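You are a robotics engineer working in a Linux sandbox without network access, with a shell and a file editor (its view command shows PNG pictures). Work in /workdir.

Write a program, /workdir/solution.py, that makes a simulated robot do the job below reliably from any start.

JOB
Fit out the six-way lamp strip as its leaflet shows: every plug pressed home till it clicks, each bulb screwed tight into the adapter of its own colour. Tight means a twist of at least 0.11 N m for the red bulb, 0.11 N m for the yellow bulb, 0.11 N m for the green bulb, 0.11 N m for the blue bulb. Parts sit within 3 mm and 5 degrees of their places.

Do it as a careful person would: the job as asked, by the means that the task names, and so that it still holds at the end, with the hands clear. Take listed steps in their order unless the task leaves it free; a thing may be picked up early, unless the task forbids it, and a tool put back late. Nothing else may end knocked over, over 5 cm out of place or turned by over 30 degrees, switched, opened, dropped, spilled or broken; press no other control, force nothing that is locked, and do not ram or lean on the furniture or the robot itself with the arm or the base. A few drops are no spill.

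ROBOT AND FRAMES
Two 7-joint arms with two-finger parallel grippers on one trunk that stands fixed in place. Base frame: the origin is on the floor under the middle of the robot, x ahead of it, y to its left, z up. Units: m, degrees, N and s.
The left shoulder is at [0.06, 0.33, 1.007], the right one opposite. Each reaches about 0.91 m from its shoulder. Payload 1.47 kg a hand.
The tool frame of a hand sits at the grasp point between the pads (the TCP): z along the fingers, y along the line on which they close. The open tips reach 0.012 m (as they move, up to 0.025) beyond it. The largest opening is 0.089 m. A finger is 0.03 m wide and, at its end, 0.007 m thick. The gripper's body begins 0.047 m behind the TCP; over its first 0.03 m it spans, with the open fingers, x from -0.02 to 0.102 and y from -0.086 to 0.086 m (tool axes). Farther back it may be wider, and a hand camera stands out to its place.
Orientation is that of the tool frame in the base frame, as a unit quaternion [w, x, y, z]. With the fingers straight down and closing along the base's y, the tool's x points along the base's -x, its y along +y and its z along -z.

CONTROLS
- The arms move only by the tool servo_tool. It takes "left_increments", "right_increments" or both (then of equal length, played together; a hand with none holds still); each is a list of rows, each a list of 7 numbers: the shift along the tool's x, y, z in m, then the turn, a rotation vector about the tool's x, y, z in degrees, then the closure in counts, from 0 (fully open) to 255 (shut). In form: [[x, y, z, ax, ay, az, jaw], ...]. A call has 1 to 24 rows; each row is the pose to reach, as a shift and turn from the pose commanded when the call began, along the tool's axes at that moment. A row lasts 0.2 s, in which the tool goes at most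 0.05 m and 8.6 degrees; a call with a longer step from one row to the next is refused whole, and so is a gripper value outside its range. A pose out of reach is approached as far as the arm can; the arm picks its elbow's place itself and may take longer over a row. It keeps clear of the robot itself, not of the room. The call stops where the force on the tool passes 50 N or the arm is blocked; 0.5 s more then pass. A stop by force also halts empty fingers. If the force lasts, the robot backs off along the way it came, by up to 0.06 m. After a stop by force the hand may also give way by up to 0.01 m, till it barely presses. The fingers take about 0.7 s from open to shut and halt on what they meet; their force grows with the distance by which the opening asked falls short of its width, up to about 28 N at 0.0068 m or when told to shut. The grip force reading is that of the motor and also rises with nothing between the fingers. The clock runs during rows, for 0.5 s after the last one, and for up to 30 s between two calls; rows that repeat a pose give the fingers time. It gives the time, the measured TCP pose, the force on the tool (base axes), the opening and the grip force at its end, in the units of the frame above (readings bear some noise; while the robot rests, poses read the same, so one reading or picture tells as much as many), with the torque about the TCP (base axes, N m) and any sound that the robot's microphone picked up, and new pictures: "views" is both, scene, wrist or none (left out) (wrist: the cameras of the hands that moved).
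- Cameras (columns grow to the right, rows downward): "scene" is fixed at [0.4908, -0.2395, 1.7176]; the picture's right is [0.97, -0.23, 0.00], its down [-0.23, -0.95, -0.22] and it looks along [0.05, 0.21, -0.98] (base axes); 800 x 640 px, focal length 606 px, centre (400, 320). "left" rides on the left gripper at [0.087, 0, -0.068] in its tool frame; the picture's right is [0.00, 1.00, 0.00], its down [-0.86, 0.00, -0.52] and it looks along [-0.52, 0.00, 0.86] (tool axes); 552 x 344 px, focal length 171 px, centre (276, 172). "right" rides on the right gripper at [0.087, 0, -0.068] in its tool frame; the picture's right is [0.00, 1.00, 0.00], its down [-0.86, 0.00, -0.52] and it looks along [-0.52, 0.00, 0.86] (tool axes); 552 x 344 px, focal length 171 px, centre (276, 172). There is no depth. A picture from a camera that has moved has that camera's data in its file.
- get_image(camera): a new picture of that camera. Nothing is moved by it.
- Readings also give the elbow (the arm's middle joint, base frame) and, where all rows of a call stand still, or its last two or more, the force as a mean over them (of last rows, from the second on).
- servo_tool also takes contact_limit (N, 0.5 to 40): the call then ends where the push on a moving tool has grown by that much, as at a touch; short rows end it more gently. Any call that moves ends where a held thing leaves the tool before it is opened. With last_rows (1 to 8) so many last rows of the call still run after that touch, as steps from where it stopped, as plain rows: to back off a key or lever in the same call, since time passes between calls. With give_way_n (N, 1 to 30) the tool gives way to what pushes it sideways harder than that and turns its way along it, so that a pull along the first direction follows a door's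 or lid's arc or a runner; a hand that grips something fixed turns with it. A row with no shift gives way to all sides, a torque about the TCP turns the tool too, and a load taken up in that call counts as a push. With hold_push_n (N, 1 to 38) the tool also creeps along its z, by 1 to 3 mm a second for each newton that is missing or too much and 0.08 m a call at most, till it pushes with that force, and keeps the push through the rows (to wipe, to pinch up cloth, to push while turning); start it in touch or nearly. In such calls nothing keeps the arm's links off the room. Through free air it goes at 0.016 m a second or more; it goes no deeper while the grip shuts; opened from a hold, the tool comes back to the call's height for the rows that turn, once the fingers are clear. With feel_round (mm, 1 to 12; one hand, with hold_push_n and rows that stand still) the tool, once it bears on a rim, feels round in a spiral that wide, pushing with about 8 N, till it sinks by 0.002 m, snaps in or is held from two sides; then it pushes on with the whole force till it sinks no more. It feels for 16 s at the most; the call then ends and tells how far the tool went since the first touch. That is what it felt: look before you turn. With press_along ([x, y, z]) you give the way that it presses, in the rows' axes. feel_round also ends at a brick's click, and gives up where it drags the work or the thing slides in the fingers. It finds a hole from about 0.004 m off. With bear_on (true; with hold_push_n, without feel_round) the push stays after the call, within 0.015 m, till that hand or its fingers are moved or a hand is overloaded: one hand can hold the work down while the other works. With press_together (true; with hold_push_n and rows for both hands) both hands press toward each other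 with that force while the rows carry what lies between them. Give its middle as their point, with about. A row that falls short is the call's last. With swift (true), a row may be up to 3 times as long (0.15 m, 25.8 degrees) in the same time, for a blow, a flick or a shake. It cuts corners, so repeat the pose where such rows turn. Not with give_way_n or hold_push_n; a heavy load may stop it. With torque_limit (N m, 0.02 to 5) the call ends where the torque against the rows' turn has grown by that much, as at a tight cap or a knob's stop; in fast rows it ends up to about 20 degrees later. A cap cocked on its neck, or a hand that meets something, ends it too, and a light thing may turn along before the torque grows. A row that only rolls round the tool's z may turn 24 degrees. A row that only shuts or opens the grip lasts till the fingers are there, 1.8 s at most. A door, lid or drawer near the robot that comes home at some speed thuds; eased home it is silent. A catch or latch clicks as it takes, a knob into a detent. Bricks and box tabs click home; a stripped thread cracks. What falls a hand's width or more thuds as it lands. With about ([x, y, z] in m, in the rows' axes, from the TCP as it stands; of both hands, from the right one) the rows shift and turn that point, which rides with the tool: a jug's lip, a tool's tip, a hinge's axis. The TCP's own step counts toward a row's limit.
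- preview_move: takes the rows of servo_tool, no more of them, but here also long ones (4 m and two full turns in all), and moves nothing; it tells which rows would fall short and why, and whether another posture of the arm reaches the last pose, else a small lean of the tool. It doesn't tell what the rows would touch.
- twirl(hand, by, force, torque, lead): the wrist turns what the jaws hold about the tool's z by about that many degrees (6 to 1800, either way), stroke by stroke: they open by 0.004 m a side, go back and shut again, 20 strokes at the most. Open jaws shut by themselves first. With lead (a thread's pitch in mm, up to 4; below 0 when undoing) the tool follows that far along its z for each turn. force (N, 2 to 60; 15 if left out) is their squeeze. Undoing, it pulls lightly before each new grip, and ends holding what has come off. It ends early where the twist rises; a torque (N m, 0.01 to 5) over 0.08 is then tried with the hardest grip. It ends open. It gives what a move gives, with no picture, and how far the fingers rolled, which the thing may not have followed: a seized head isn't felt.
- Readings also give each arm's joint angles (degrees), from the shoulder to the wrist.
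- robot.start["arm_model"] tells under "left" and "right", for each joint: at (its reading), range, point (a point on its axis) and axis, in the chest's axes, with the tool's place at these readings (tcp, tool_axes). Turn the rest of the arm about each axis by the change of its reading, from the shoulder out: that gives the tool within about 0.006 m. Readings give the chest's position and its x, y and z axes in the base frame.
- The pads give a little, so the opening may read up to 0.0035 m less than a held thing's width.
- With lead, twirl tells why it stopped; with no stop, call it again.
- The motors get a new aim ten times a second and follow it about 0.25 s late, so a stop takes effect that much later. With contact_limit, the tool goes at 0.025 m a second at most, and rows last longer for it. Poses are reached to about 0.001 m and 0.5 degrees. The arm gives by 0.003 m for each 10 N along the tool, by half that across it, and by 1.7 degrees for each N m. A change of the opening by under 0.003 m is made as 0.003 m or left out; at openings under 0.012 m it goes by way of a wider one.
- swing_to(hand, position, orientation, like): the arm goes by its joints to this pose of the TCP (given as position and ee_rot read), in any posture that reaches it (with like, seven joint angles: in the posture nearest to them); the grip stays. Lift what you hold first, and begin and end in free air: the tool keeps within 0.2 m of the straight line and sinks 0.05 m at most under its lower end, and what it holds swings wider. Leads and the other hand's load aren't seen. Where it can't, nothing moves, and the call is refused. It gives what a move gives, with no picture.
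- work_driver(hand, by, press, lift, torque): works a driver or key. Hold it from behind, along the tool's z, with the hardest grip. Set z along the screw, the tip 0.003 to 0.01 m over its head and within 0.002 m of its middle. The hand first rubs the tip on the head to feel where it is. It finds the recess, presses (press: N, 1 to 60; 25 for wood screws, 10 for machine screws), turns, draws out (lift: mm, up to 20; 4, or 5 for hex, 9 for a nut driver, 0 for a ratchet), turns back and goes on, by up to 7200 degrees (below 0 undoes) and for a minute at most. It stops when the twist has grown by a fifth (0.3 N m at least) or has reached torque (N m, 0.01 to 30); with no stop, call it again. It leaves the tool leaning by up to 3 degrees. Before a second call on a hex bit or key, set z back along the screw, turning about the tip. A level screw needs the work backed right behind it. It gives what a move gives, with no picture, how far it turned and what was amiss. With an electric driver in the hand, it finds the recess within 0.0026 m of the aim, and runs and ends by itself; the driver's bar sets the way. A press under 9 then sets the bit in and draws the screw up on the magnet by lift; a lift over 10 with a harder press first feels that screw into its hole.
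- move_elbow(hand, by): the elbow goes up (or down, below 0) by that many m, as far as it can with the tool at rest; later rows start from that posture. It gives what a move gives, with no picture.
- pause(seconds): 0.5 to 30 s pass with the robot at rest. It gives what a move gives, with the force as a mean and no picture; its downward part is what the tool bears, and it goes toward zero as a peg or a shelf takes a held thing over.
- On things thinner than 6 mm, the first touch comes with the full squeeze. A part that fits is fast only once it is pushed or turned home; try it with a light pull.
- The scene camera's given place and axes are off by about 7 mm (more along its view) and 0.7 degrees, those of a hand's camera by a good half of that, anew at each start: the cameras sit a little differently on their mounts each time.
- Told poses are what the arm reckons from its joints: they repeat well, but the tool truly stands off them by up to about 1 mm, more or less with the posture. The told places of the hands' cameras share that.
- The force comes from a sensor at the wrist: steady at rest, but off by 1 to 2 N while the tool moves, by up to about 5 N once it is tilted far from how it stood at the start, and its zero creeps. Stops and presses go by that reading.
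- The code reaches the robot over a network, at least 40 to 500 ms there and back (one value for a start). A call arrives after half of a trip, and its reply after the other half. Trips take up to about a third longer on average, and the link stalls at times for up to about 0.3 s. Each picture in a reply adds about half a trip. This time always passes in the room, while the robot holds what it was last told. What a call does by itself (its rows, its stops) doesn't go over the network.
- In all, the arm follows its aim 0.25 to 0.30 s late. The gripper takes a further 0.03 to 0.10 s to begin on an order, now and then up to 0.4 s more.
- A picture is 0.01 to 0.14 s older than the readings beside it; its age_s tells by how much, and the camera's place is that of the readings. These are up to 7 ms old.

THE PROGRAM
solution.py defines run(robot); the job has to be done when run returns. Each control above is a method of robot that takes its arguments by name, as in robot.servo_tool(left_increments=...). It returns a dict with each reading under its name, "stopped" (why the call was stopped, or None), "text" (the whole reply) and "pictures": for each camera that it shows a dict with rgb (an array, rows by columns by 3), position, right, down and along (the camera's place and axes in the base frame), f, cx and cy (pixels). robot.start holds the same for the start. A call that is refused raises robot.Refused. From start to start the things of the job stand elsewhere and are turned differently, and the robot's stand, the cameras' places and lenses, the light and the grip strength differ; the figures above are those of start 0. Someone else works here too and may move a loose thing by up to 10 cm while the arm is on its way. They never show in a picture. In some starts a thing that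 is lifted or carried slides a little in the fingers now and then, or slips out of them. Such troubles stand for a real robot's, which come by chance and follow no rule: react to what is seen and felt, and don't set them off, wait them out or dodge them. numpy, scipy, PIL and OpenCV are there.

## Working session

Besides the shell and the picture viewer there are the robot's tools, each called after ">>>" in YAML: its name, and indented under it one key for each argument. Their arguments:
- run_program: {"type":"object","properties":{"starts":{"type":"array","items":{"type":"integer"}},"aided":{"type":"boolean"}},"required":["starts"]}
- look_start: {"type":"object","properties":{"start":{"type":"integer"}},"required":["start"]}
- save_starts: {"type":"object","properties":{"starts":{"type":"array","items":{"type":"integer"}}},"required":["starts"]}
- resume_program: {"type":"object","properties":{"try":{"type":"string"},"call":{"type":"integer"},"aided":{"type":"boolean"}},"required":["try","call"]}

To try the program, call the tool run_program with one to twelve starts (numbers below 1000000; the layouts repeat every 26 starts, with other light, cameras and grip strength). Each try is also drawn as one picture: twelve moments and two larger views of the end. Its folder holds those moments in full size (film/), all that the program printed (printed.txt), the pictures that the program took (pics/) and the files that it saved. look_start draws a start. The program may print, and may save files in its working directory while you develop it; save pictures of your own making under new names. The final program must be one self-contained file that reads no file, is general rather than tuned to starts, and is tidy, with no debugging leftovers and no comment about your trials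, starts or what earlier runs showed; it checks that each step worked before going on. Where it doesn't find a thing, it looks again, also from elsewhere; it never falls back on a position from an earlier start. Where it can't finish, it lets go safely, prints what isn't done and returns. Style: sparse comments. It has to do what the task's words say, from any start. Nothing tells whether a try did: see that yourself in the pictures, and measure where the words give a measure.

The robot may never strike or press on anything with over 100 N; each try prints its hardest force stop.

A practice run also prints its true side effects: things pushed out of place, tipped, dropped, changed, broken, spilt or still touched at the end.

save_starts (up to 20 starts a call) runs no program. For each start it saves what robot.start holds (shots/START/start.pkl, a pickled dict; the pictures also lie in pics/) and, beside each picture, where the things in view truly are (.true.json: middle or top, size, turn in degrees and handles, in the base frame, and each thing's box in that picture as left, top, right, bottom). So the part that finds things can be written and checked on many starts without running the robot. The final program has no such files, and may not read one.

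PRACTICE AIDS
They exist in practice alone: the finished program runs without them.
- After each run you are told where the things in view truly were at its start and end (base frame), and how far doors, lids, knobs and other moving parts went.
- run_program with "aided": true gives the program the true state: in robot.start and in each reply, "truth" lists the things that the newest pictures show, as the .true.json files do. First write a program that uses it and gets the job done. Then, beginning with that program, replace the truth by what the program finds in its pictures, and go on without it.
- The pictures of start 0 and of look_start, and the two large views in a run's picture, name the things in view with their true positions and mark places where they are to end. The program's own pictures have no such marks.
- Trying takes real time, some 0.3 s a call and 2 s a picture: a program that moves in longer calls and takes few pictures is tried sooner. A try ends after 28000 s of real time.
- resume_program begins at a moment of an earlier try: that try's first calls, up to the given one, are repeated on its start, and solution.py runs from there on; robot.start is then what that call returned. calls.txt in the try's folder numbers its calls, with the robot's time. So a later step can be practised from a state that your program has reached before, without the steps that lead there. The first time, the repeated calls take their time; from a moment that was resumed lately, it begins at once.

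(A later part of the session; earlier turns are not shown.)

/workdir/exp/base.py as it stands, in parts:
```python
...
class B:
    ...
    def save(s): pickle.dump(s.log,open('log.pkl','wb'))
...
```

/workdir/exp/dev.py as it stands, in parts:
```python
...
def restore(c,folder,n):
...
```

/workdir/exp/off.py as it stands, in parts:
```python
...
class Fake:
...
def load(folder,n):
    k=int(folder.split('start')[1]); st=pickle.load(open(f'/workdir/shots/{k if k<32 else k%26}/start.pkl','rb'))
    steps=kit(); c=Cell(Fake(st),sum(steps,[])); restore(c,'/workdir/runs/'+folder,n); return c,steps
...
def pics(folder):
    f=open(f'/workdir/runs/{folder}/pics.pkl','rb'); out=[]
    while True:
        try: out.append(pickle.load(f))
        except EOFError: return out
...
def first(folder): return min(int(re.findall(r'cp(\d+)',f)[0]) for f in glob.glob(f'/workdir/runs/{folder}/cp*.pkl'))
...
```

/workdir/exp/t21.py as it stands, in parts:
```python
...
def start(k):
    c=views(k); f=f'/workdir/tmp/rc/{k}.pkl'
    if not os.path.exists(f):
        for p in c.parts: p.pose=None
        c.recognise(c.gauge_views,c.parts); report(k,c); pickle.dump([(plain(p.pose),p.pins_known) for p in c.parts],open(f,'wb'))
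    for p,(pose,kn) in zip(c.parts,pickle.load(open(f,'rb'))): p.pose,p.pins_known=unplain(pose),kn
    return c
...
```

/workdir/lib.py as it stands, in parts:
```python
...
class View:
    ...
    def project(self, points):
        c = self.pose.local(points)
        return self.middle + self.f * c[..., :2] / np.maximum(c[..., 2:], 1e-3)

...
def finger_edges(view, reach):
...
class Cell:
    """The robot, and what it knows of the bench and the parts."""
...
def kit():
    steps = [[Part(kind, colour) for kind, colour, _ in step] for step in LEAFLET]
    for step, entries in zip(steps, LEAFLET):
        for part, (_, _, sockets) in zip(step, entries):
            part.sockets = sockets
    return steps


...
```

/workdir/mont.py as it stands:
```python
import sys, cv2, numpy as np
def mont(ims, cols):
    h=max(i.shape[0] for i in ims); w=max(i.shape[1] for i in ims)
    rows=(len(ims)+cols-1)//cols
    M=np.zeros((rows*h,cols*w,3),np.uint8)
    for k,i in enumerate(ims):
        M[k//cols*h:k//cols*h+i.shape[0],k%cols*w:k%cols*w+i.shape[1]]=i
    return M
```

```bash
cd /workdir && export PYTHONPATH=$PYTHONPATH:exp OMP_NUM_THREADS=1; grep gauge runs/035_start69/log.txt; grep -h "gauge" runs/03[45]*/log.txt | awk '{print $NF="",$0}' | sed -E 's/ +/ /g' | grep -v "\], *$" | cut -c1-130 | grep -E "\[[0-9]+, [0-9]+, [0-9]+\]" ; python3 - <<'EOF'
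from off import *
print([(r['n'],r['cam']) for r in pics('035_start69')][:8])
EOF
python3 exp/pv.py 035_start69:6,9,11,13
```

```text
11 18 gauge right [502.9 -36.5 747. ] -45.09 [  0.1 180.   25. ] [-2.7 -1.2  4.1  3.5  4.8  1.8] [315, 254, 187] 0.7s
 12 19 gauge left [470.1 3.7 754.1] -45.05 [ 0.1 180. 25. ] [-1.9 -0.1 -5.9 0.2 -3. -9.1] [313, 232, 240] 
 10 17 gauge left [470.5 2.5 754.4] -45.17 [ 0. 180. 25.] [ 0.6 1.8 4.5 -1.4 4.1 7.1] [294, 244, 253] 
 11 19 gauge left [506.5 39.4 756.1] -44.9 [ -0.1 180. 25. ] [-3.3 2. -8. -6.7 4.7 7.1] [317, 256, 260] 
 11 18 gauge right [470.6 -67.3 754. ] -45.01 [ -0. 180. 25.] [ 1.7 2.8 5.6 -7.2 -4. -0.8] [322, 159, 269] 
 10 19 gauge right [469.6 4.2 753.7] -44.94 [ 0. 180.2 25. ] [-3.3 2. 3.9 -0.5 -0.2 6.7] [309, 157, 242] 
 11 16 gauge right [ 505.4 -102.6 754.3] -44.96 [ 0. 180.1 25. ] [-0.9 -0.7 -1.1 3.4 6.1 3.9] [322, 166, 270] 
 11 20 gauge right [505.6 -31.7 754.2] -45.17 [ 0.1 180.1 25.1] [-3.6 2. -6.2 -1.7 8.8 -5.5] [313, 268, 200] 
 11 18 gauge right [ 541. -137.7 753.8] -44.95 [ -0. 180.3 25.1] [ 1.4 -2.4 -0.2 2.9 -2.6 -6.8] [318, 157, 257] 
 11 18 gauge left [506.4 39.5 755.9] -44.94 [ -0.1 180. 25. ] [-3.3 2. -7.9 -6.7 4.7 7.5] [317, 254, 262] 
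 10 18 gauge right [469.7 3.9 753.4] -44.95 [ 0. 180.2 25.1] [-3.4 2. 3.9 -0.4 0. 6.5] [309, 156, 241] 
 12 17 gauge right [504.5 -30.8 754.1] -44.89 [ 0. 180.1 25.1] [-1.3 -1.6 4.1 -1.5 0.4 4.4] [315, 160, 257] 
 12 20 gauge left [469.4 3.1 754.1] -45.11 [ -0. 180. 24.9] [ 3.1 -0.1 -4.8 -1.7 -0.3 0.7] [332, 251, 254] 
 10 16 gauge right [485.5 -29.6 753.5] -90.06 [ -0.1 180.1 25. ] [-2.7 0.7 3.2 -0.4 0.1 9.7] [304, 201, 257] 
 10 16 gauge right [ 335.3 -430.2 754. ] -90.06 [ 0. 180.1 25.1] [-3.3 -1.7 4.3 -3.3 3.8 -3. ] [312, 224, 205] 
 11 18 gauge right [502.9 -36.5 747. ] -45.09 [ 0.1 180. 25. ] [-2.7 -1.2 4.1 3.5 4.8 1.8] [315, 254, 187] 
 11 18 gauge right [471.1 2.8 754.2] -45.03 [ -0.1 180.1 25.1] [-1.1 2. -2.1 5.4 -9.2 -4.4] [294, 160, 199] 
 12 19 gauge right [505. -31.8 752.5] -45.07 [ 0.1 180.1 25. ] [-0.6 -1.2 1.8 -1.3 5.1 2.6] [294, 138, 215] 
 10 16 gauge right [ 335.3 -279.3 754.3] -90.02 [ -0. 180.1 25. ] [ 2.2 -0.2 -0.5 0.3 -0.5 -6.4] [315, 257, 184] 
 11 18 gauge left [469.6 2.8 751.9] -45.05 [ -0. 180. 25.] [ 3.9 -4.2 2. 4.2 -1.3 1.1] [308, 250, 241] 
 11 18 gauge left [505.5 38.3 753.2] -44.91 [ 0. 180.1 25.1] [ 1.4 -0.1 2.2 5.6 -1.5 -4.9] [319, 238, 228] 
[(6, 'scene'), (13, 'right'), (15, 'right'), (18, 'scene'), (21, 'right'), (23, 'right'), (26, 'scene'), (29, 'right')]
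```

View /workdir/tmp/a.png

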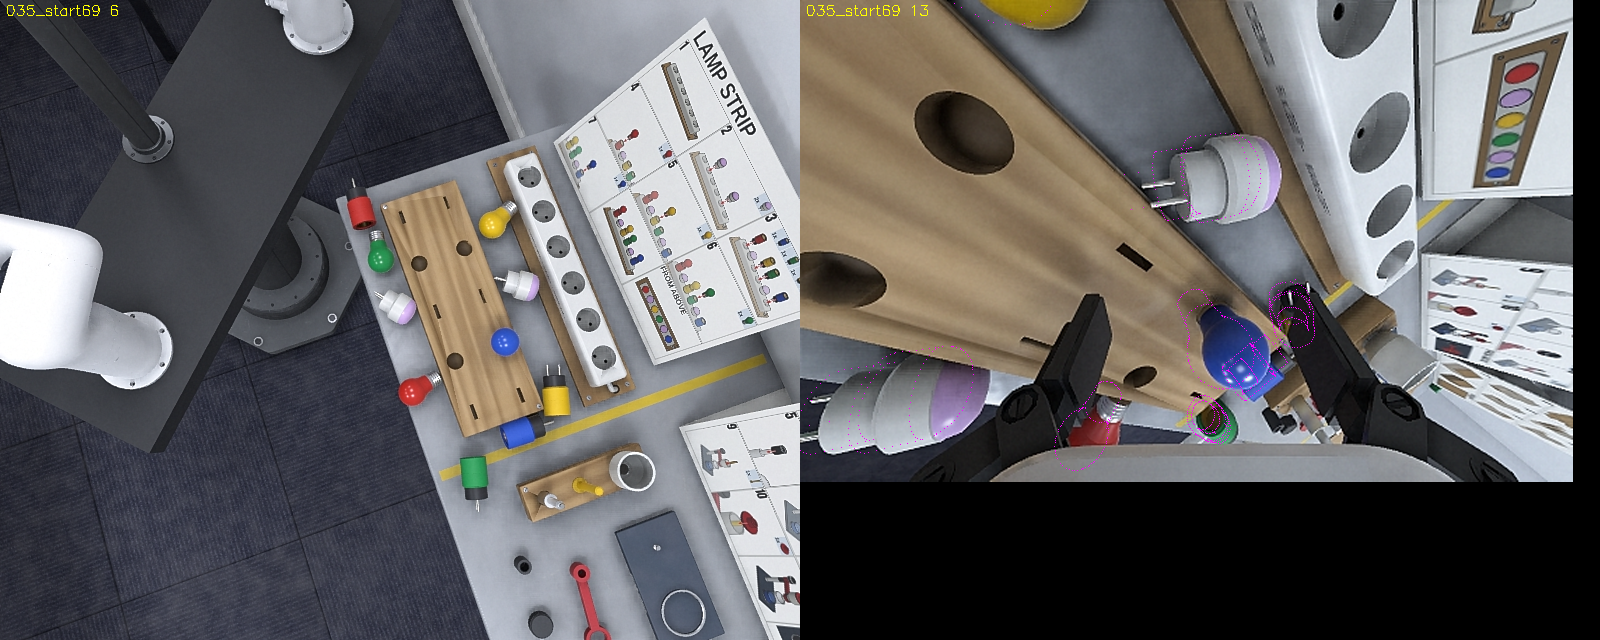

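```bash
cd /workdir && export PYTHONPATH=$PYTHONPATH:exp OMP_NUM_THREADS=1; cat > exp/t38.py <<'EOF'
from off import *
def gl(f):
    st=pickle.load(open('/workdir/shots/0/start.pkl','rb')); c=Cell(Fake(st),sum(kit(),[])); restore(c,'/workdir/runs/'+f,first(f)); return c
if __name__=='__main__':
  ims=[]
  for f in sys.argv[1:]:
    c=gl(f)
    for v in c.gauge_views[1:3]:
        im=cv2.resize(np.uint8(np.clip(v.rgb,0,255))[170:300,176:376],None,fx=4,fy=4,interpolation=cv2.INTER_CUBIC)
        pts,g,o=finger_edges(v,2); print(len(pts),np.round(o,1))
        for q in v.project(pts): cv2.circle(im,tuple(np.rint((q+.5-[176,170])*4).astype(int).tolist()),1,(255,0,255),-1)
        ims.append(im)
  Image.fromarray(mont(ims,2)).save('/workdir/tmp/a.png')
EOF
python3 exp/t38.py 035_start69 035_start68
```

```text
32 [-0.2  0.7 -0.1  0.   0.1 -2.  -1.6 -1.8 -1.9 -1.7 -1.8  0.  -0.1 -0.2 -0.1 -0.1 -0.   0.  -0.4 -0.5 -0.3 -0.2 -0.2 -0.2 -0.3  0.4  0.1  0.  -0.2 -0.   0.9  1.7]
22 [-0.6 -0.  -0.  -0.1 -0.2  0.3 -0.3 -1.8 -1.9 -1.9 -1.7 -1.5 -1.9  0.  -0.1 -0.   0.1  0.2  0.2  0.2  0.4 -0.2]
56 [-0.1 -0.2 -0.2 -0.1  0.   0.1  0.1  0.3  0.5  0.   0.  -0.2  0.3 -0.2 -0.2 -0.   0.   0.1  0.1  0.  -0.1  0.1  0.2  0.3 -0.   0.  -0.  -0.2 -0.2  0.7  0.2  0.2  0.1 -0.1  0.1 -0.   0.1  0.1 -0.1 -0.2 -0.1 -0.1 -0.1 -0.1 -0.2 -0.2 -0.2 -0.2 -0.2
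  0.1  0.1 -0.1 -0.2 -0.2 -0.2 -0.4]
28 [-0.  -0.1 -0.2 -0.1  0.  -0.1  0.1 -0.2 -0.1 -0.2 -0.  -0.1  0.1 -0.   0.3  0.6  0.7  0.6  0.4  0.2 -0.   0.1  0.3  0.2 -0.  -0.2 -0.2 -0.4]
```

View /workdir/tmp/a.png

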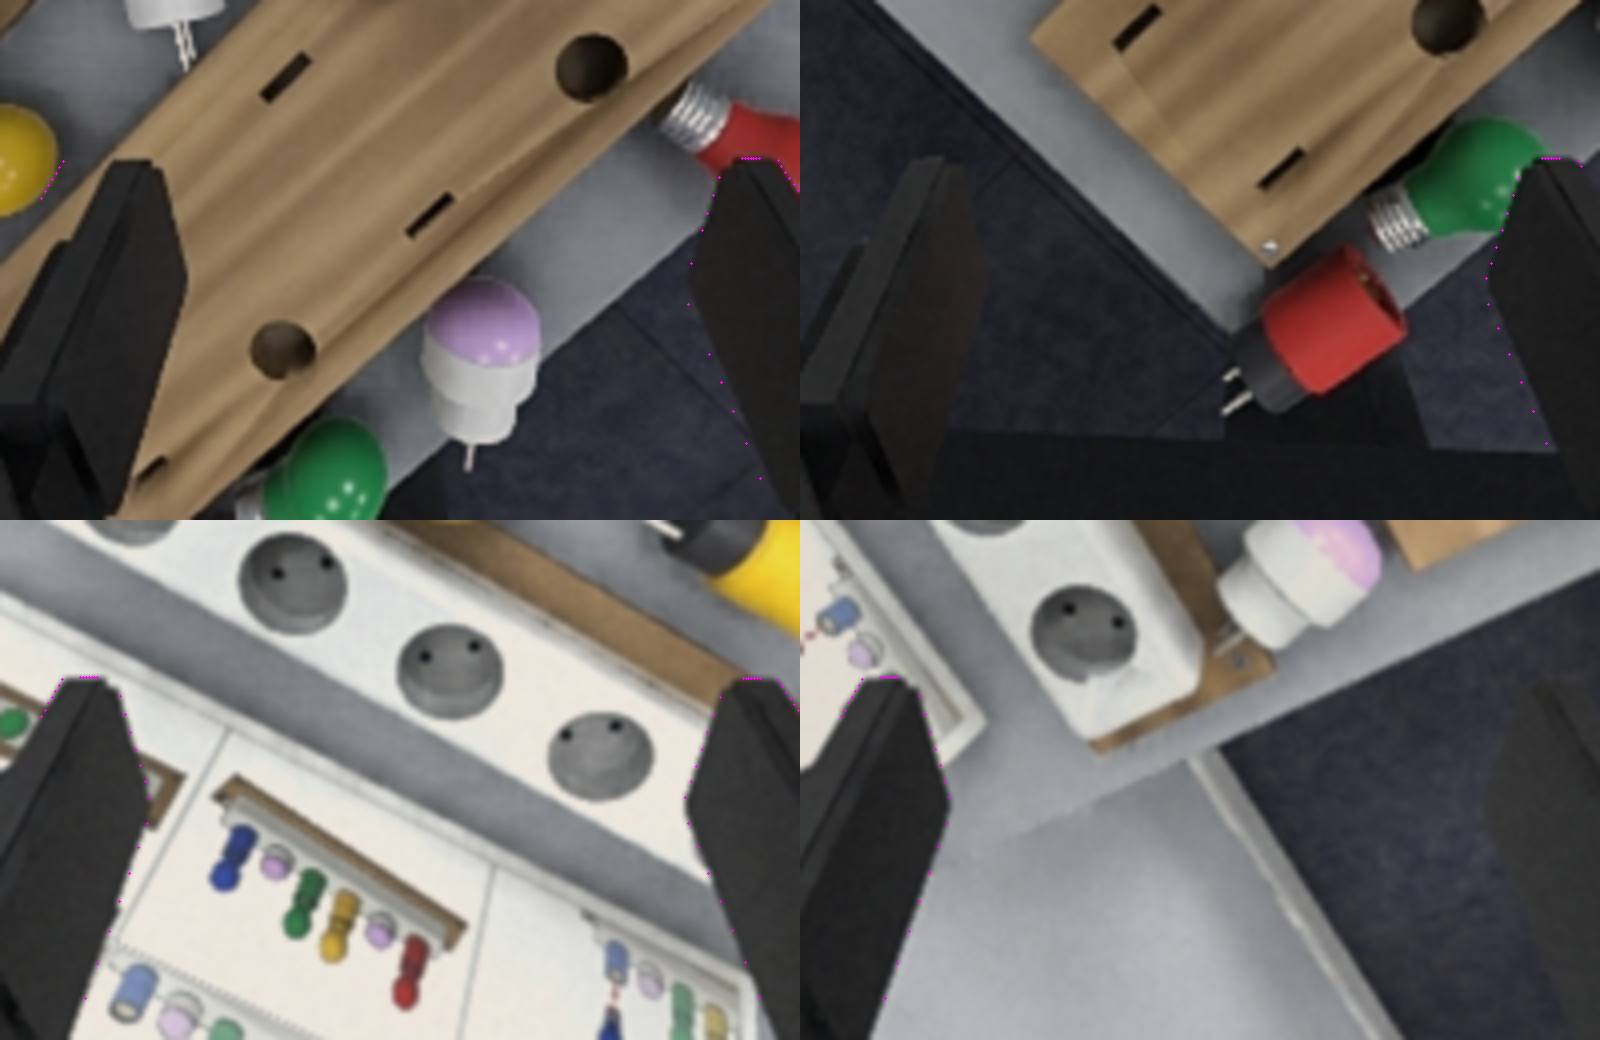

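```bash
cd /workdir && wc -l src/*.py && cat src/a_geom.py src/b_solids.py src/c_vision.py
```

```text
  116 src/a_geom.py
  260 src/b_solids.py
  238 src/c_vision.py
  233 src/d_parts.py
  134 src/e_arm.py
  106 src/f_hand.py
  150 src/g_plan.py
  248 src/h_cell.py
  331 src/i_handling.py
  169 src/j_job.py
 1985 total
"""Fit out the six-way lamp strip: night lights, adapters, then the bulbs, in the leaflet's order."""
from contextlib import suppress
from functools import lru_cache
from itertools import product

import cv2
import numpy as np
from scipy.ndimage import map_coordinates
from scipy.spatial.transform import Rotation

MM = 1e-3
EX, EY, EZ = np.eye(3)

# The kit's measures. Rack and strip frames: origin mid top face, x along, y toward the leaflet.
RACK_HALF, RACK_HEIGHT = np.array([204, 67.5]) * MM, 25 * MM
HOLES = np.array([[x, y, 0] for y in (-40, 40) for x in (-86, 86)]) * MM
SLOTS = np.array([[x, y, 0] for y in (-40, 40) for x in (-172, 0, 172)]) * MM
HOLE_RADIUS, SLOT_HALF = 13.55 * MM, np.array([12, 2.6]) * MM
TABLE_CORNER = np.array([-248, -136]) * MM
STRIP_HALF, STRIP_HEIGHT = np.array([196, 27]) * MM, 50 * MM
SOCKETS = np.array([[64 * (i - 2.5), 0, 0] for i in range(6)]) * MM
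SOCKET_RADIUS, SOCKET_DEPTH, SOCKET_TURN = 19.2 * MM, 17 * MM, 45.0
PIN_SPREAD, PIN_LENGTH, PIN_HOLE_RADIUS = 9.5 * MM, 19 * MM, 2.45 * MM
HOLE_DEPTH, THREAD_DEPTH, THREAD_LEAD, THREAD_TURN = 23 * MM, 13.7 * MM, 3.6 * MM, 720
FULL_GAP = 88.8 * MM


def unit(v):
    v = np.asarray(v, float)
    return v / np.maximum(np.linalg.norm(v, axis=-1, keepdims=True), 1e-12)


def dot(a, b):
    return (a * b).sum(-1)


def grid(*ticks):
    return np.stack(np.meshgrid(*ticks), -1).reshape(-1, len(ticks))


def turn(axis, degrees):
    return Rotation.from_rotvec(np.radians(degrees) * unit(axis)).as_matrix()


def spin(vector):
    return Rotation.from_rotvec(vector).as_matrix()


def heading(degrees):
    a = np.radians(degrees)
    return np.stack([np.cos(a), np.sin(a), 0 * a], -1)


def bearing(v):
    return np.degrees(np.arctan2(v[1], v[0]))


def wrap(degrees, period=360):
    return (degrees + period / 2) % period - period / 2


def angle_between(a, b):
    return np.degrees(np.arccos(np.clip(dot(unit(a), unit(b)), -1, 1)))


class Pose:
    def __init__(self, p, R=np.eye(3)):
        self.p, self.R = np.array(p, float), np.array(R, float)

    def __matmul__(self, other):
        return Pose(self.at(other.p), self.R @ other.R)

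    def at(self, points):
        return np.asarray(points) @ self.R.T + self.p

    def local(self, points):
        return (np.asarray(points) - self.p) @ self.R

    def inverse(self):
        return Pose(-self.p @ self.R, self.R.T)

    def shifted(self, by):
        return Pose(self.p + by, self.R)

    def nudged(self, x):
        return self @ Pose(x[:3], spin(x[3:6]))

    def as_nudge(self):
        return np.r_[self.p, Rotation.from_matrix(self.R).as_rotvec()]

    @property
    def z(self):
        return self.R[:, 2]


def level(x, y, z, yaw):
    return Pose([x, y, z], turn(EZ, yaw))


def clockwise(first, last):
    """The turn from one pose to another, seen from above."""
    return -Rotation.from_matrix(last.R @ first.R.T).as_rotvec(degrees=True)[2]


def about(centre, axis, degrees):
    R = turn(axis, degrees)
    return Pose(centre - R @ centre, R)


def along(p, axis, side=EX):
    """The pose at p whose z is the axis and whose x is nearest to side."""
    z = unit(axis)
    if abs(unit(side) @ z) > 0.99:
        side = np.cross(z, EY if abs(z[1]) < 0.7 else EX)
    x = unit(side - (side @ z) * z)
    return Pose(p, np.c_[x, np.cross(z, x), z])
# ---------------------------------------------------------------- solids

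class Box:
    def __init__(self, frame, low, high):
        low, high = np.minimum(low, high), np.maximum(low, high)
        self.pose, self.half = frame @ Pose((low + high) / 2), (high - low) / 2
        self.centre, self.size = self.pose.p, np.linalg.norm(self.half)
        self.extent = np.abs(self.pose.R) @ self.half

    def distance(self, points):
        d = np.abs(self.pose.local(points)) - self.half
        return np.linalg.norm(np.maximum(d, 0), axis=-1) + np.minimum(d.max(-1), 0)

    def skin(self, step):
        points = grid(*(np.linspace(-1, 1, int(np.ceil(2 * h / step)) + 1) for h in self.half))
        return self.pose.at(points[np.abs(points).max(1) == 1] * self.half)


def arc(h, half_height, radius, first, last, steps, paint):
    return [(h + half_height * np.sin(a), radius * np.cos(a), paint)
            for a in np.radians(np.linspace(first, last, steps))]


class Shape:
    """A turned body. Its profile lists (height, radius, paint of the face that follows), in mm."""

    def __init__(self, profile, waist, holds, radius, pins):
        self.corners = np.array([c[:2] for c in profile]) * MM
        self.paints = [c[2] for c in profile[:-1]]
        self.holds, self.radius, self.pins = np.array(holds) * MM, radius * MM, pins
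        self.grip, self.waist = self.holds[0], np.array(waist) * MM
        self.top = self.corners[:, 0].max()
        self.foot = -PIN_LENGTH if pins else 0.0
        rings = []
        for i, (a, b) in enumerate(zip(self.corners, self.corners[1:])):
            dh, dr = unit(b - a)
            for t in np.linspace(0, 1, 1 + int(np.ceil(np.linalg.norm(b - a) / (3 * MM)))):
                rings.append([*(a + t * (b - a)), -dr, dh, i])
        h, r, nh, nr, face = np.array(rings).T
        self.face = face.astype(int)
        self.ring_paint = np.array(self.paints)[self.face]
        self.out = heading(np.arange(48) * 7.5)
        self.points = r[:, None, None] * self.out + h[:, None, None] * EZ
        self.normals = nr[:, None, None] * self.out + nh[:, None, None] * EZ
        self.ends = np.vstack([*self.points, *[PIN_SPREAD * self.out - PIN_LENGTH * EZ] * pins])
        self.table = self._distance_table()

    def _distance_table(self):
        h, r = np.mgrid[-60:140:0.5, 0:80:0.5] * MM
        spot = np.stack([h, r], -1)
        pieces = list(zip(self.corners, self.corners[1:]))
        table, crossings = np.full(h.shape, np.inf), np.zeros(h.shape, int)
        for a, b in pieces:
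            t = np.clip((spot - a) @ (b - a) / ((b - a) @ (b - a)), 0, 1)
            table = np.minimum(table, np.linalg.norm(spot - a - t[..., None] * (b - a), axis=-1))
            if a[0] != b[0]:
                wall = a[1] + (h - a[0]) * (b[1] - a[1]) / (b[0] - a[0])
                crossings += ((a[0] > h) != (b[0] > h)) & (wall > r)
        return np.where(crossings % 2, -table, table)

    def distance(self, points):
        h, r = points[..., 2] / MM, np.hypot(points[..., 0], points[..., 1]) / MM
        i, j = np.clip(h, -60, 139), np.minimum(r, 79)
        return self.table[np.rint(2 * i + 120).astype(int), np.rint(2 * j).astype(int)] + np.hypot(h - i, r - j) * MM

    def outline(self, eye):
        """Edges seen from eye (own frame): points, normals of their planes of sight, paints within."""
        P, N, paint = self.points, self.normals, np.repeat(self.ring_paint[:, None], 48, 1)
        facing = dot(N, unit(eye - P))
        found = []
        for shift in ((0, -1), (-1, 0)):
            P2, N2, facing2, paint2 = (np.roll(a, shift, (0, 1)) for a in (P, N, facing, paint))
            rim = (facing * facing2 < 0) & (np.hypot(P[..., 0], P[..., 1]) > 3 * MM)
            if shift[0]:
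                joint = (np.diff(self.face, append=self.face[-1]) > 0)[:, None]
                rim &= joint
                seam = joint & (paint != paint2) & (facing > 0.1) & (facing2 > 0.1)
                seam &= (paint == "colour") | (paint2 == "colour")
                tangent = np.broadcast_to(np.cross(EZ, self.out), P.shape)[seam]
                away = np.where(paint[seam] == "colour", 1, -1)[:, None]
                found.append((P[seam], away * unit(np.cross(eye - P[seam], tangent)),
                              np.full(seam.sum(), "colour")))
            t = (facing[rim] / (facing[rim] - facing2[rim]))[:, None]
            found.append((P[rim] + t * (P2[rim] - P[rim]), unit(N[rim] + t * (N2[rim] - N[rim])),
                          np.where(facing[rim] > 0, paint[rim], paint2[rim])))
        points, normals, paints = (np.concatenate(a) for a in zip(*found))
        keep = np.unique(np.rint(points / (2.5 * MM)), axis=0, return_index=True)[1]
        return points[keep], normals[keep], paints[keep]


SHAPES = {
    "night light": Shape([(0, 0, "pale"), (0, 18, "pale"), (19, 18, "pale"), (19, 23.1, "pale")]
                         + [(h, r, "colour") for h, r in ((39, 23.1), (43, 22.5), (46.2, 21), (48.9, 18.5),
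                                                          (51.1, 15.2), (52.7, 11), (53.7, 6.1), (54, 0))],
                         waist=(20, 40), holds=(30, 35), radius=23.5, pins=True),
    "adapter": Shape([(0, 0, "dark"), (0, 18, "dark"), (20, 18, "colour"), (20, 20.5, "colour"),
                      (62, 20.5, "colour"), (62, 14.5, "bore"), (40, 14.5, "bore"), (40, 0, "bore")],
                     waist=(20, 62), holds=(42, 50), radius=20.5, pins=True),
    "bulb": Shape([(0, 0, "bore"), (0, 6, "bore"), (4.8, 12.3, "pale"), (23, 12.8, "colour"), (36.5, 15.2, "colour")]
                  + arc(53.5, 22.2, 22.2, -42, 90, 13, "colour"), waist=(52, 55), holds=(53.5,), radius=22.5, pins=False),
}


class Part:
    """A part of the kit. Its pose has z from foot to top and, for a plug, x from pin to pin."""

    def __init__(self, kind, colour, pose=None):
        self.kind, self.colour, self.shape, self.pose = kind, colour, SHAPES[kind], pose
        self.name = kind if kind == "night light" else f"{colour} {kind}"
        self.size, self.extent = 0.06, np.full(3, 0.052)
        self.score, self.tries, self.rests, self.turned = 0.0, 0, 0, 0.0
        self.inspected = self.pins_known = self.stuck = False

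    def moved(self, pose):
        return Part(self.kind, self.colour, pose)

    @property
    def centre(self):
        return self.pose.at(self.shape.grip * EZ)

    @property
    def tip(self):
        return self.pose.at(self.shape.foot * EZ)

    @property
    def upright(self):
        return self.pose.z[2] > 0.9

    @property
    def endwise(self):
        """For a part posed in the tool frame: whether the jaws close on its ends."""
        return abs(self.pose.z[1]) > 0.7

    @property
    def span(self):
        """For a part posed in the tool frame: where along y the two pads meet it."""
        if not self.endwise:
            return self.centre[1] + np.array([-1, 1]) * self.shape.radius
        y = self.pose.at(self.shape.ends)[:, 1]
        return np.array([y.min(), y.max()])

    @property
    def width(self):
        return float(np.round(np.ptp(self.span), 4))

    def mouth(self, turned=0):
        """Where a bulb stands in this adapter once its thread has been turned that far."""
        return self.pose @ Pose((self.shape.top - THREAD_DEPTH - THREAD_LEAD * turned / 360) * EZ)

    def distance(self, points):
        return self.shape.distance(self.pose.local(points))

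    def pin_boxes(self):
        return [Box(self.pose, np.array([-0.0105, -0.0105, -PIN_LENGTH]), np.array([0.0105, 0.0105, 0]))] * self.shape.pins


def tip_reach(gap):
    return 0.012 - 0.042 + np.sqrt(0.055 ** 2 - (0.0355 - (0.0888 - gap) / 2) ** 2)


def gripper_boxes(tool, gap, with_camera=True):
    g, tip = gap / 2 / MM, tip_reach(gap) / MM
    spans = [((-26, -54, -90), (26, 54, -45)), ((-36, -52, -155), (36, 52, -90)),
             ((-59, -26, -121), (-33, 26, -81)), ((-38, -57, -186), (38, 38, -155))]
    spans += [((36, -6, -130), (72, 6, -92)), ((70, -15, -100), (105, 15, -48))] * with_camera
    fingers = [((-15.5, g, tip - 45), (15.5, g + 8, tip)), ((-9, g + 8, tip - 45), (9, g + 15.5, tip - 12)),
               ((-11, g, tip - 58), (11, g + 21, tip - 38)), ((-11, g - 8, tip - 68), (11, g + 35, tip - 52)),
               ((-7, 40, -80), (7, 60 + 0.6 * g, tip - 64))]
    spans += [(np.multiply(a, [1, s, 1]), np.multiply(b, [1, s, 1])) for s in (-1, 1) for a, b in fingers]
    return [Box(tool, np.multiply(a, MM), np.multiply(b, MM)) for a, b in spans]


def clearance(points, padding, solids, most):
    """For each row of padded points, the distance to the nearest solid, up to most."""
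    flat = points.reshape(-1, 3)
    x, y, z = np.ascontiguousarray(flat.T)
    reach = most + np.max(padding)
    distance, low, high = np.full(len(flat), reach), flat.min(0), flat.max(0)
    for solid in solids:
        a, b = solid.centre - solid.extent - reach, solid.centre + solid.extent + reach
        if (a < high).all() and (b > low).all():
            near = np.flatnonzero((z < b[2]) & (x > a[0]) & (x < b[0]) & (y > a[1]) & (y < b[1]))
            distance[near] = np.minimum(distance[near], solid.distance(flat[near]))
    return np.minimum((distance.reshape(points.shape[:-1]) - padding).min(-1), most)


def shortfall(room, wanted):
    return np.maximum(1 - room / wanted, 0) ** 2


class Body:
    """Points on a gripper, and on what it holds, in the tool frame."""

    def __init__(self, gap, load=None, fine=False):
        boxes = gripper_boxes(Pose(np.zeros(3)), gap)
        tips = [box.centre[2] > -0.025 for box in boxes]
        skins = [box.skin(0.007 if tip and fine else 0.02) for box, tip in zip(boxes, tips)]
        pads = [0 if tip else 3 * MM for tip in tips]
        if load:
            skins += [load.pose.at(load.shape.points[::2, ::6].reshape(-1, 3)), *(p.skin(0.02) for p in load.pin_boxes())]
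        self.points = np.concatenate(skins)
        self.padding = np.concatenate([np.full(len(s), pad) for s, pad in zip(skins, pads + [0, 0])])

    def room(self, p, R, solids, most):
        return clearance(self.points @ np.transpose(R, (0, 2, 1)) + np.asarray(p)[:, None], self.padding, solids, most)


@lru_cache
def gripper(gap, fine=True):
    return Body(gap, fine=fine)


class Bench:
    """The fixed things, placed by the rack and the strip."""

    def __init__(self, rack, strip):
        self.rack, self.strip = rack, strip

    @property
    def table(self):
        return self.rack.p[2] - RACK_HEIGHT

    def fixtures(self):
        rack, strip = RACK_HALF, STRIP_HALF
        return [Box(self.rack, np.r_[-rack, -RACK_HEIGHT], np.r_[rack, 0]),
                Box(self.strip, np.r_[-strip, -STRIP_HEIGHT], np.r_[strip, 0])]

    def surroundings(self):
        """Table, the strip's board, the leaflets, the wall and the next kit, each with room to spare."""
        table = self.rack @ Pose(-RACK_HEIGHT * EZ)
        spans = [((-700, -500, -300), (900, 600, 0)), ((-226, 134, 0), (226, 226, 6.5)), ((-900, 410, 0), (900, 700, 900)),
                 ((297, -18, 0), (363, 192, 26)), ((317, 2, 0), (343, 87, 139)), ((300, 115, 0), (360, 175, 94)),
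                 ((398, -75, 0), (900, 230, 60))]
        leaning = table @ Pose([0, 0.222, 0], turn(EX, -24))
        return ([Box(table, np.multiply(a, MM), np.multiply(b, MM)) for a, b in spans]
                + [Box(leaning, np.array([-0.25, 0, 0]), np.array([0.9, 0.15, 0.3]))])
< truncated lines 365-373 >
...turn depth.max()

    def edges(self):
        """Rims of holes and sockets: points, tangents, the way from dark to bright, and on which fixture."""
        rims = []
        pins = [s + k * PIN_SPREAD * heading(SOCKET_TURN) - SOCKET_DEPTH * EZ for s in SOCKETS for k in (-1, 1)]
        for frame, which, centres, radius, count in ((self.rack, 0, HOLES, HOLE_RADIUS, 20),
                                                     (self.strip, 1, SOCKETS, SOCKET_RADIUS, 24),
                                                     (self.strip, 1, pins, PIN_HOLE_RADIUS, 6)):
            out = heading(np.arange(count) * 360 / count)
            rims += [(frame.at(c + radius * out), out @ frame.R.T, np.full(count, which)) for c in centres]
        out = np.array([EX, -EX] + 3 * [EY] + 3 * [-EY])
        spots = out * np.r_[SLOT_HALF, 0] + np.outer([0, 0, -8, 0, 8, -8, 0, 8], EX) * MM
        rims += [(self.rack.at(c + spots), out @ self.rack.R.T, np.zeros(8, int)) for c in SLOTS]
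        points, out, which = (np.concatenate(a) for a in zip(*rims))
        return points, np.cross(EZ, out), out, which
# ---------------------------------------------------------------- vision

# Per colour: the mix of r, g, b that tells it, and the share of brightness from which it counts.
COLOURS = {"red": ((1, -0.8, -0.2), 0.34, 0.50), "yellow": ((0.5, 0.5, -1), 0.36, 0.48),
           "green": ((-0.6, 1, -0.4), 0.14, 0.27), "blue": ((-0.4, -0.6, 1), 0.24, 0.36),
           "lilac": ((1.5, -3, 1.5), 0.04, 0.09)}
DARK = np.full(3, -1 / 3)
MOUNT_SPREAD = np.array([0.003, 0.003, 0.005, 0.006, 0.006, 0.006])
ARM_SPREAD = np.array([0.0005] * 3 + [0.0012] * 3)
# Outline of a wide open finger as its hand's camera sees it: from, to, outward (tool frame, mm).
FINGER_EDGES = np.array([[(-12, 44.7, 10.9), (11, 44.7, 10.9), (0, -1, 1)],
                         [(-14.9, 44.7, -18), (-14.9, 44.7, 8), (-1, -1, 0)],
                         [(14.3, 47.5, 11.4), (14.3, 50, 11.4), (1, 0, 1)],
                         [(15.2, 51.8, 3), (15.2, 51.8, 10), (1, 1, 0)]])


def ramp(x, low, high):
    return np.clip((x - low) / (high - low), 0, 1)


class View:
    def __init__(self, picture, camera, mount=np.zeros(6), to_tool=None, gap=0.0):
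        axes = np.c_[picture["right"], picture["down"], picture["along"]]
        self.told = Pose(picture["position"], Rotation.from_matrix(axes).as_matrix())
        self.camera, self.tool, self.gap = camera, to_tool and self.told @ to_tool, gap
        self.screens = gripper_boxes(self.tool, gap, with_camera=False) if to_tool else []
        self.place(mount)
        self.f, self.middle = picture["f"], np.array([picture["cx"], picture["cy"]]) - 0.5
        rgb = cv2.GaussianBlur(np.asarray(picture["rgb"], np.float32), (0, 0), 0.6)
        high, low = rgb.max(2), rgb.min(2)
        grey = rgb[(high > 70) & (high < 245) & (high - low < 0.25 * high)]
        light = grey[np.argsort(grey[:, 1])[len(grey) * 3 // 5:]]
        self.rgb = rgb * (175 / np.median(light, 0) if len(grey) > 500 else 1)
        self.glare = ramp(low, 225, 245)
        self.masks = {}

    def place(self, mount, arm_error=np.zeros(6)):
        """Set the camera's true pose. drift takes poses as the arm reckons them to true ones."""
        self.pose = self.told.nudged(mount + arm_error)
        self.drift = self.pose @ self.told.nudged(mount).inverse()

    def project(self, points):
        c = self.pose.local(points)
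        return self.middle + self.f * c[..., :2] / np.maximum(c[..., 2:], 1e-3)

    def cast(self, pixels, height):
        rays = np.insert((np.asarray(pixels) - self.middle) / self.f, 2, 1, -1) @ self.pose.R.T
        return self.pose.p + rays * (height - self.pose.p[2]) / np.minimum(rays[..., 2:], -1e-3)

    def sample(self, image, pixels):
        flat = pixels.reshape(-1, 2).T[::-1]
        planes = image.reshape(*image.shape[:2], -1)
        values = [map_coordinates(planes[..., k], flat, order=1) for k in range(planes.shape[2])]
        return np.stack(values, -1).reshape(pixels.shape[:-1] + image.shape[2:])

    def mask(self, name):
        if name not in self.masks:
            r, g, b = cv2.GaussianBlur(self.rgb, (0, 0), 0.6).transpose(2, 0, 1)
            high, low = np.maximum(np.maximum(r, g), b), np.minimum(np.minimum(r, g), b)
            plain = 1 - ramp((high - low) / (high + 25), 0.14, 0.26)
            if name == "wood":
                m = ramp(np.minimum(r - g, g - b) / (high + 10), 0.05, 0.10) * (1 - self.mask("yellow"))
            elif name == "dark":
                m = plain * (1 - ramp(high, 60, 105))
            elif name == "pale":
                m = plain * ramp(high, 130, 200)
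            else:
                lead = {"red": r - np.maximum(g, b), "yellow": np.minimum(r, g) - b, "green": g - np.maximum(r, b),
                        "blue": b - np.maximum(r, g), "lilac": np.minimum(r, b) - g}[name]
                m = ramp(lead / (high + 10), *COLOURS[name][1:]) * ramp(high, 40, 65)
            self.masks[name] = m.astype(np.float32)
        return self.masks[name]

    def sees(self, points, solids=(), margin=3):
        pixels = self.project(points)
        seen = (pixels > margin).all(-1) & (pixels < 2 * self.middle - margin).all(-1)
        rays = unit(self.pose.p - points)
        for solid, slack in [(s, -0.7 * MM) for s in solids] + [(s, 1.5 * MM) for s in self.screens]:
            reach = dot(solid.centre - points, rays)
            miss = np.linalg.norm(points + np.maximum(reach, 0)[:, None] * rays - solid.centre, axis=1)
            near = np.flatnonzero(seen & (miss < solid.size))
            if len(near):
                limit = np.linalg.norm(self.pose.p - points[near], axis=1) - 0.035
                step = np.maximum(reach[near] - solid.size, 2 * MM)
                for _ in range(24):
                    d = solid.distance(points[near] + np.minimum(step, limit)[:, None] * rays[near])
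                    seen[near[d < slack]] = False
                    step += np.maximum(d - slack, 1.5 * MM)
        return seen

    def edges(self, points, normals, cues, reach):
        """Look across each expected edge. Gives pixels per metre of shift, the offset found, and whether found."""
        flat = (normals @ self.pose.R)[:, :2]
        length = np.linalg.norm(flat, axis=1, keepdims=True)
        gain = normals * self.f / (self.pose.local(points)[:, 2:] * length)
        steps = np.arange(-np.ceil(reach) - 1, np.ceil(reach) + 1.1, 0.5)
        colours = self.sample(self.rgb, self.project(points)[:, None] + steps[:, None] * (flat / length)[:, None])
        fall, steps = colours[:, :-3] - colours[:, 3:], steps[:-3] + 0.75
        strength = np.where(cues.any(1)[:, None], dot(fall, cues[:, None]), np.abs(fall).mean(2))
        a, b, c = strength[:, :-2], strength[:, 1:-1], strength[:, 2:]
        peaks = np.where((b >= a) & (b > c), b, 0)
        k = (peaks / (1 + (steps[1:-1] / reach) ** 2)).argmax(1)
        a, b, c, peak = (s[np.arange(len(k)), k] for s in (a, b, c, peaks))
        offset = steps[k + 1] + 0.25 * (a - c) / np.minimum(a - 2 * b + c, -1e-6)
        return gain, offset, peak > 9

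    def plan(self, name, frame, half, step):
        """A mask as it would look from straight above, on the plane of a level frame."""
        x, y = np.meshgrid(*(np.arange(-h, h + step / 2, step) for h in half))
        pixels = self.project(frame.at(np.stack([x, y, 0 * x], -1))).astype(np.float32)
        return cv2.remap(self.mask(name), pixels, None, cv2.INTER_LINEAR)


def twist_rows(points, gain, frame):
    """How offsets change as the points shift and turn with a frame, in its own axes."""
    return np.c_[gain @ frame.R, np.cross(points - frame.p, gain) @ frame.R]


def robust_solve(rows, offsets, prior_rows, prior_offsets, scale, noise=1.0):
    x = np.zeros(rows.shape[1])
    for k in range(6):
        weight = 1 / (1 + ((offsets - rows @ x) / (scale * max(1, 3 - k))) ** 2) / noise ** 2
        x = np.linalg.solve(rows.T @ (rows * weight[:, None]) + prior_rows.T @ prior_rows,
                            rows.T @ (weight * offsets) + prior_rows.T @ prior_offsets)
    return x


def bench_edges(view, bench, parts, reach):
    points, tangents, out, which = bench.edges()
    rays = view.pose.p - points
    normals = unit(np.cross(tangents, rays))
    normals *= np.sign(dot(normals, out))[:, None]
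    depth = np.maximum(bench.strip.p[2] - points[:, 2], 0) * which
    at_rim = bench.strip.local(points + rays * (depth / rays[:, 2])[:, None])
    in_well = np.linalg.norm(at_rim[:, None] - SOCKETS, axis=2).min(1) < SOCKET_RADIUS - 1.5 * MM
    seen = view.sees(points, parts, reach + 3) & (in_well | (depth < MM)) & (unit(rays)[:, 2] > 0.45)
    points, which = points[seen], which[seen]
    gain, offset, found = view.edges(points, normals[seen], np.tile(DARK, (len(points), 1)), reach)
    return points[found], gain[found], offset[found], which[found]


def finger_edges(view, reach):
    tool, t = view.drift @ view.tool, np.linspace(0, 1, 7)[:, None]
    first, last, out = (np.concatenate([e, e * [1, -1, 1]]) for e in FINGER_EDGES.transpose(1, 0, 2))
    points = tool.at((first[:, None] + t * (last - first)[:, None]).reshape(-1, 3) * MM)
    tangents, out = (np.repeat(v @ tool.R.T, len(t), 0) for v in (last - first, out))
    normals = unit(np.cross(tangents, view.pose.p - points))
    normals *= np.sign(dot(normals, out))[:, None]
    gain, offset, found = view.edges(points, normals, np.tile(DARK, (len(points), 1)), reach)
    return points[found], gain[found], offset[found]


def well_contrast(view, centres, radius):
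    """For each row of centres, how much darker the picture is within the radius than just outside."""
    ring, light = heading(np.arange(12) * 30), view.rgb.mean(2)
    dim, bright = (view.sample(light, view.project(centres[:, :, None] + (radius + by) * ring)) for by in (-0.004, 0.004))
    return np.clip(bright - dim, -40, 40).mean((1, 2))


def shift_bench(views, bench):
    """Slide a roughly known bench to where its holes and sockets show best."""
    across = np.arange(-0.06, 0.061, 0.004)
    shifts = grid(across, across, np.arange(-0.04, 0.041, 0.008))
    score = sum(well_contrast(view, shifts[:, None] + centres, radius) for view in views for centres, radius in
                ((bench.rack.at(HOLES), HOLE_RADIUS), (bench.strip.at(SOCKETS), SOCKET_RADIUS)))
    return Bench(*(frame.shifted(shifts[score.argmax()]) for frame in (bench.rack, bench.strip)))


def find_bench(view):
    """The rack as a wooden oblong and the strip as a row of wells beside it, or None."""
    step, best = 0.004, (0, None)
    blobs = cv2.morphologyEx((view.mask("wood") > 0.5).astype(np.uint8), cv2.MORPH_OPEN, np.ones((7, 7)))
    outlines = sorted(cv2.findContours(blobs, cv2.RETR_EXTERNAL, cv2.CHAIN_APPROX_SIMPLE)[0], key=cv2.contourArea)
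    for outline in outlines[-2:]:
        rough = view.pose.p[2] - 1.0
        (x, y), (w, h), yaw = cv2.minAreaRect(view.cast(outline[:, 0], rough)[:, :2].astype(np.float32))
        spot, yaw = np.array([x, y, rough]), yaw + 90 * (h > w)
        for scale in 2 * RACK_HALF[0] / max(w, h) * np.arange(0.9, 1.25, 0.02):
            for by in np.arange(-8, 8.1, 1):
                frame = level(*(view.pose.p + scale * (spot - view.pose.p)), yaw + by)
                wood = view.plan("wood", frame, RACK_HALF + 0.1, step) - 0.5
                stencil = np.pad(np.ones(np.rint(2 * RACK_HALF[::-1] / step).astype(int)), 4, constant_values=-1)
                _, score, _, at = cv2.minMaxLoc(cv2.matchTemplate(wood, stencil.astype(np.float32), cv2.TM_CCORR))
                if score > best[0]:
                    shift = (np.array(at) + (np.array(stencil.shape[::-1]) - 1) / 2) * step - RACK_HALF - 0.1
                    best = (score, frame @ Pose(np.r_[shift, 0]))
    if best[1] is None:
        return None
    rack, best = best[1], (0, None)
    shifts = grid(np.arange(-0.08, 0.08, 0.003), np.arange(0.12, 0.26, 0.003), [STRIP_HEIGHT - RACK_HEIGHT])
    for flip in (0, 180):
        frame = rack @ level(0, 0, 0, flip)
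        for by in np.arange(-6, 6.1, 1.5):
            score = well_contrast(view, frame.at(shifts[:, None] + SOCKETS @ turn(EZ, by).T), SOCKET_RADIUS)
            if score.max() > best[0]:
                best = (score.max(), Bench(frame, frame @ level(*shifts[score.argmax()], by)))
    if best[0] < 22:
        return None
    return fit_bench([view], best[1], {view.camera: np.zeros(6)}, reaches=(5, 4, 3, 2, 2), free="bench")[0]


def fit_bench(views, bench, mounts, parts=(), reaches=(9, 7, 5, 3, 2, 1.5, 1.5), free="bench, mounts, arm"):
    """Fit the bench, the cameras' mounting errors and the arm's error in each view to rims and fingers."""
    cameras = sorted({v.camera for v in views})
    held = np.full(6, 1e-6)
    spread = [np.full(8, 1.0 if "bench" in free else 1e-6)]
    spread += [MOUNT_SPREAD * (2 if c == "scene" else 1) if "mounts" in free else held for c in cameras]
    spread = np.concatenate(spread + [ARM_SPREAD if "arm" in free and v.tool else held for v in views])
    state = np.zeros(len(spread))
    state[8:8 + 6 * len(cameras)] = np.concatenate([mounts[c] for c in cameras])
    expected = state * (spread < 1e-5)
    frames = [bench.rack, bench.strip]
    for reach in reaches:
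        rows, offsets = [], []
        for i, view in enumerate(views):
            mount, own = 8 + 6 * cameras.index(view.camera), 8 + 6 * (len(cameras) + i)
            view.place(state[mount:mount + 6], state[own:own + 6])
            points, gain, offset, which = bench_edges(view, Bench(*frames), parts, reach)
            block = np.zeros((len(points), len(state)))
            for k, frame in enumerate(frames):
                block[:, 4 * k:4 * k + 4] = twist_rows(points, gain, frame)[:, [0, 1, 2, 5]] * (which == k)[:, None]
            block[:, mount:mount + 6] = block[:, own:own + 6] = -twist_rows(points, gain, view.pose)
            rows.append(block)
            offsets.append(offset)
            view.matches = int((np.abs(offset) < 0.7).sum())
            if view.gap > 0.088 and "mounts" in free:
                points, gain, offset = finger_edges(view, reach)
                rows.append(np.zeros((len(points), len(state))))
                rows[-1][:, mount:mount + 6] = -twist_rows(points, gain, view.pose)
                offsets.append(offset)
        same_table = np.zeros(len(state))
        same_table[[2, 6]] = -1, 1
        misfit = STRIP_HEIGHT - RACK_HEIGHT - (frames[1].p[2] - frames[0].p[2])
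        x = robust_solve(np.vstack(rows), np.concatenate(offsets), np.vstack([np.diag(1 / spread), same_table / 3e-4]),
                         np.r_[(expected - state) / spread, misfit / 3e-4], max(0.4, reach / 4))
        frames = [f @ level(*x[4 * k:4 * k + 3], np.degrees(x[4 * k + 3])) for k, f in enumerate(frames)]
        state[8:] += x[8:]
    return Bench(*frames), {**mounts, **{c: state[8 + 6 * k:14 + 6 * k] for k, c in enumerate(cameras)}}
```

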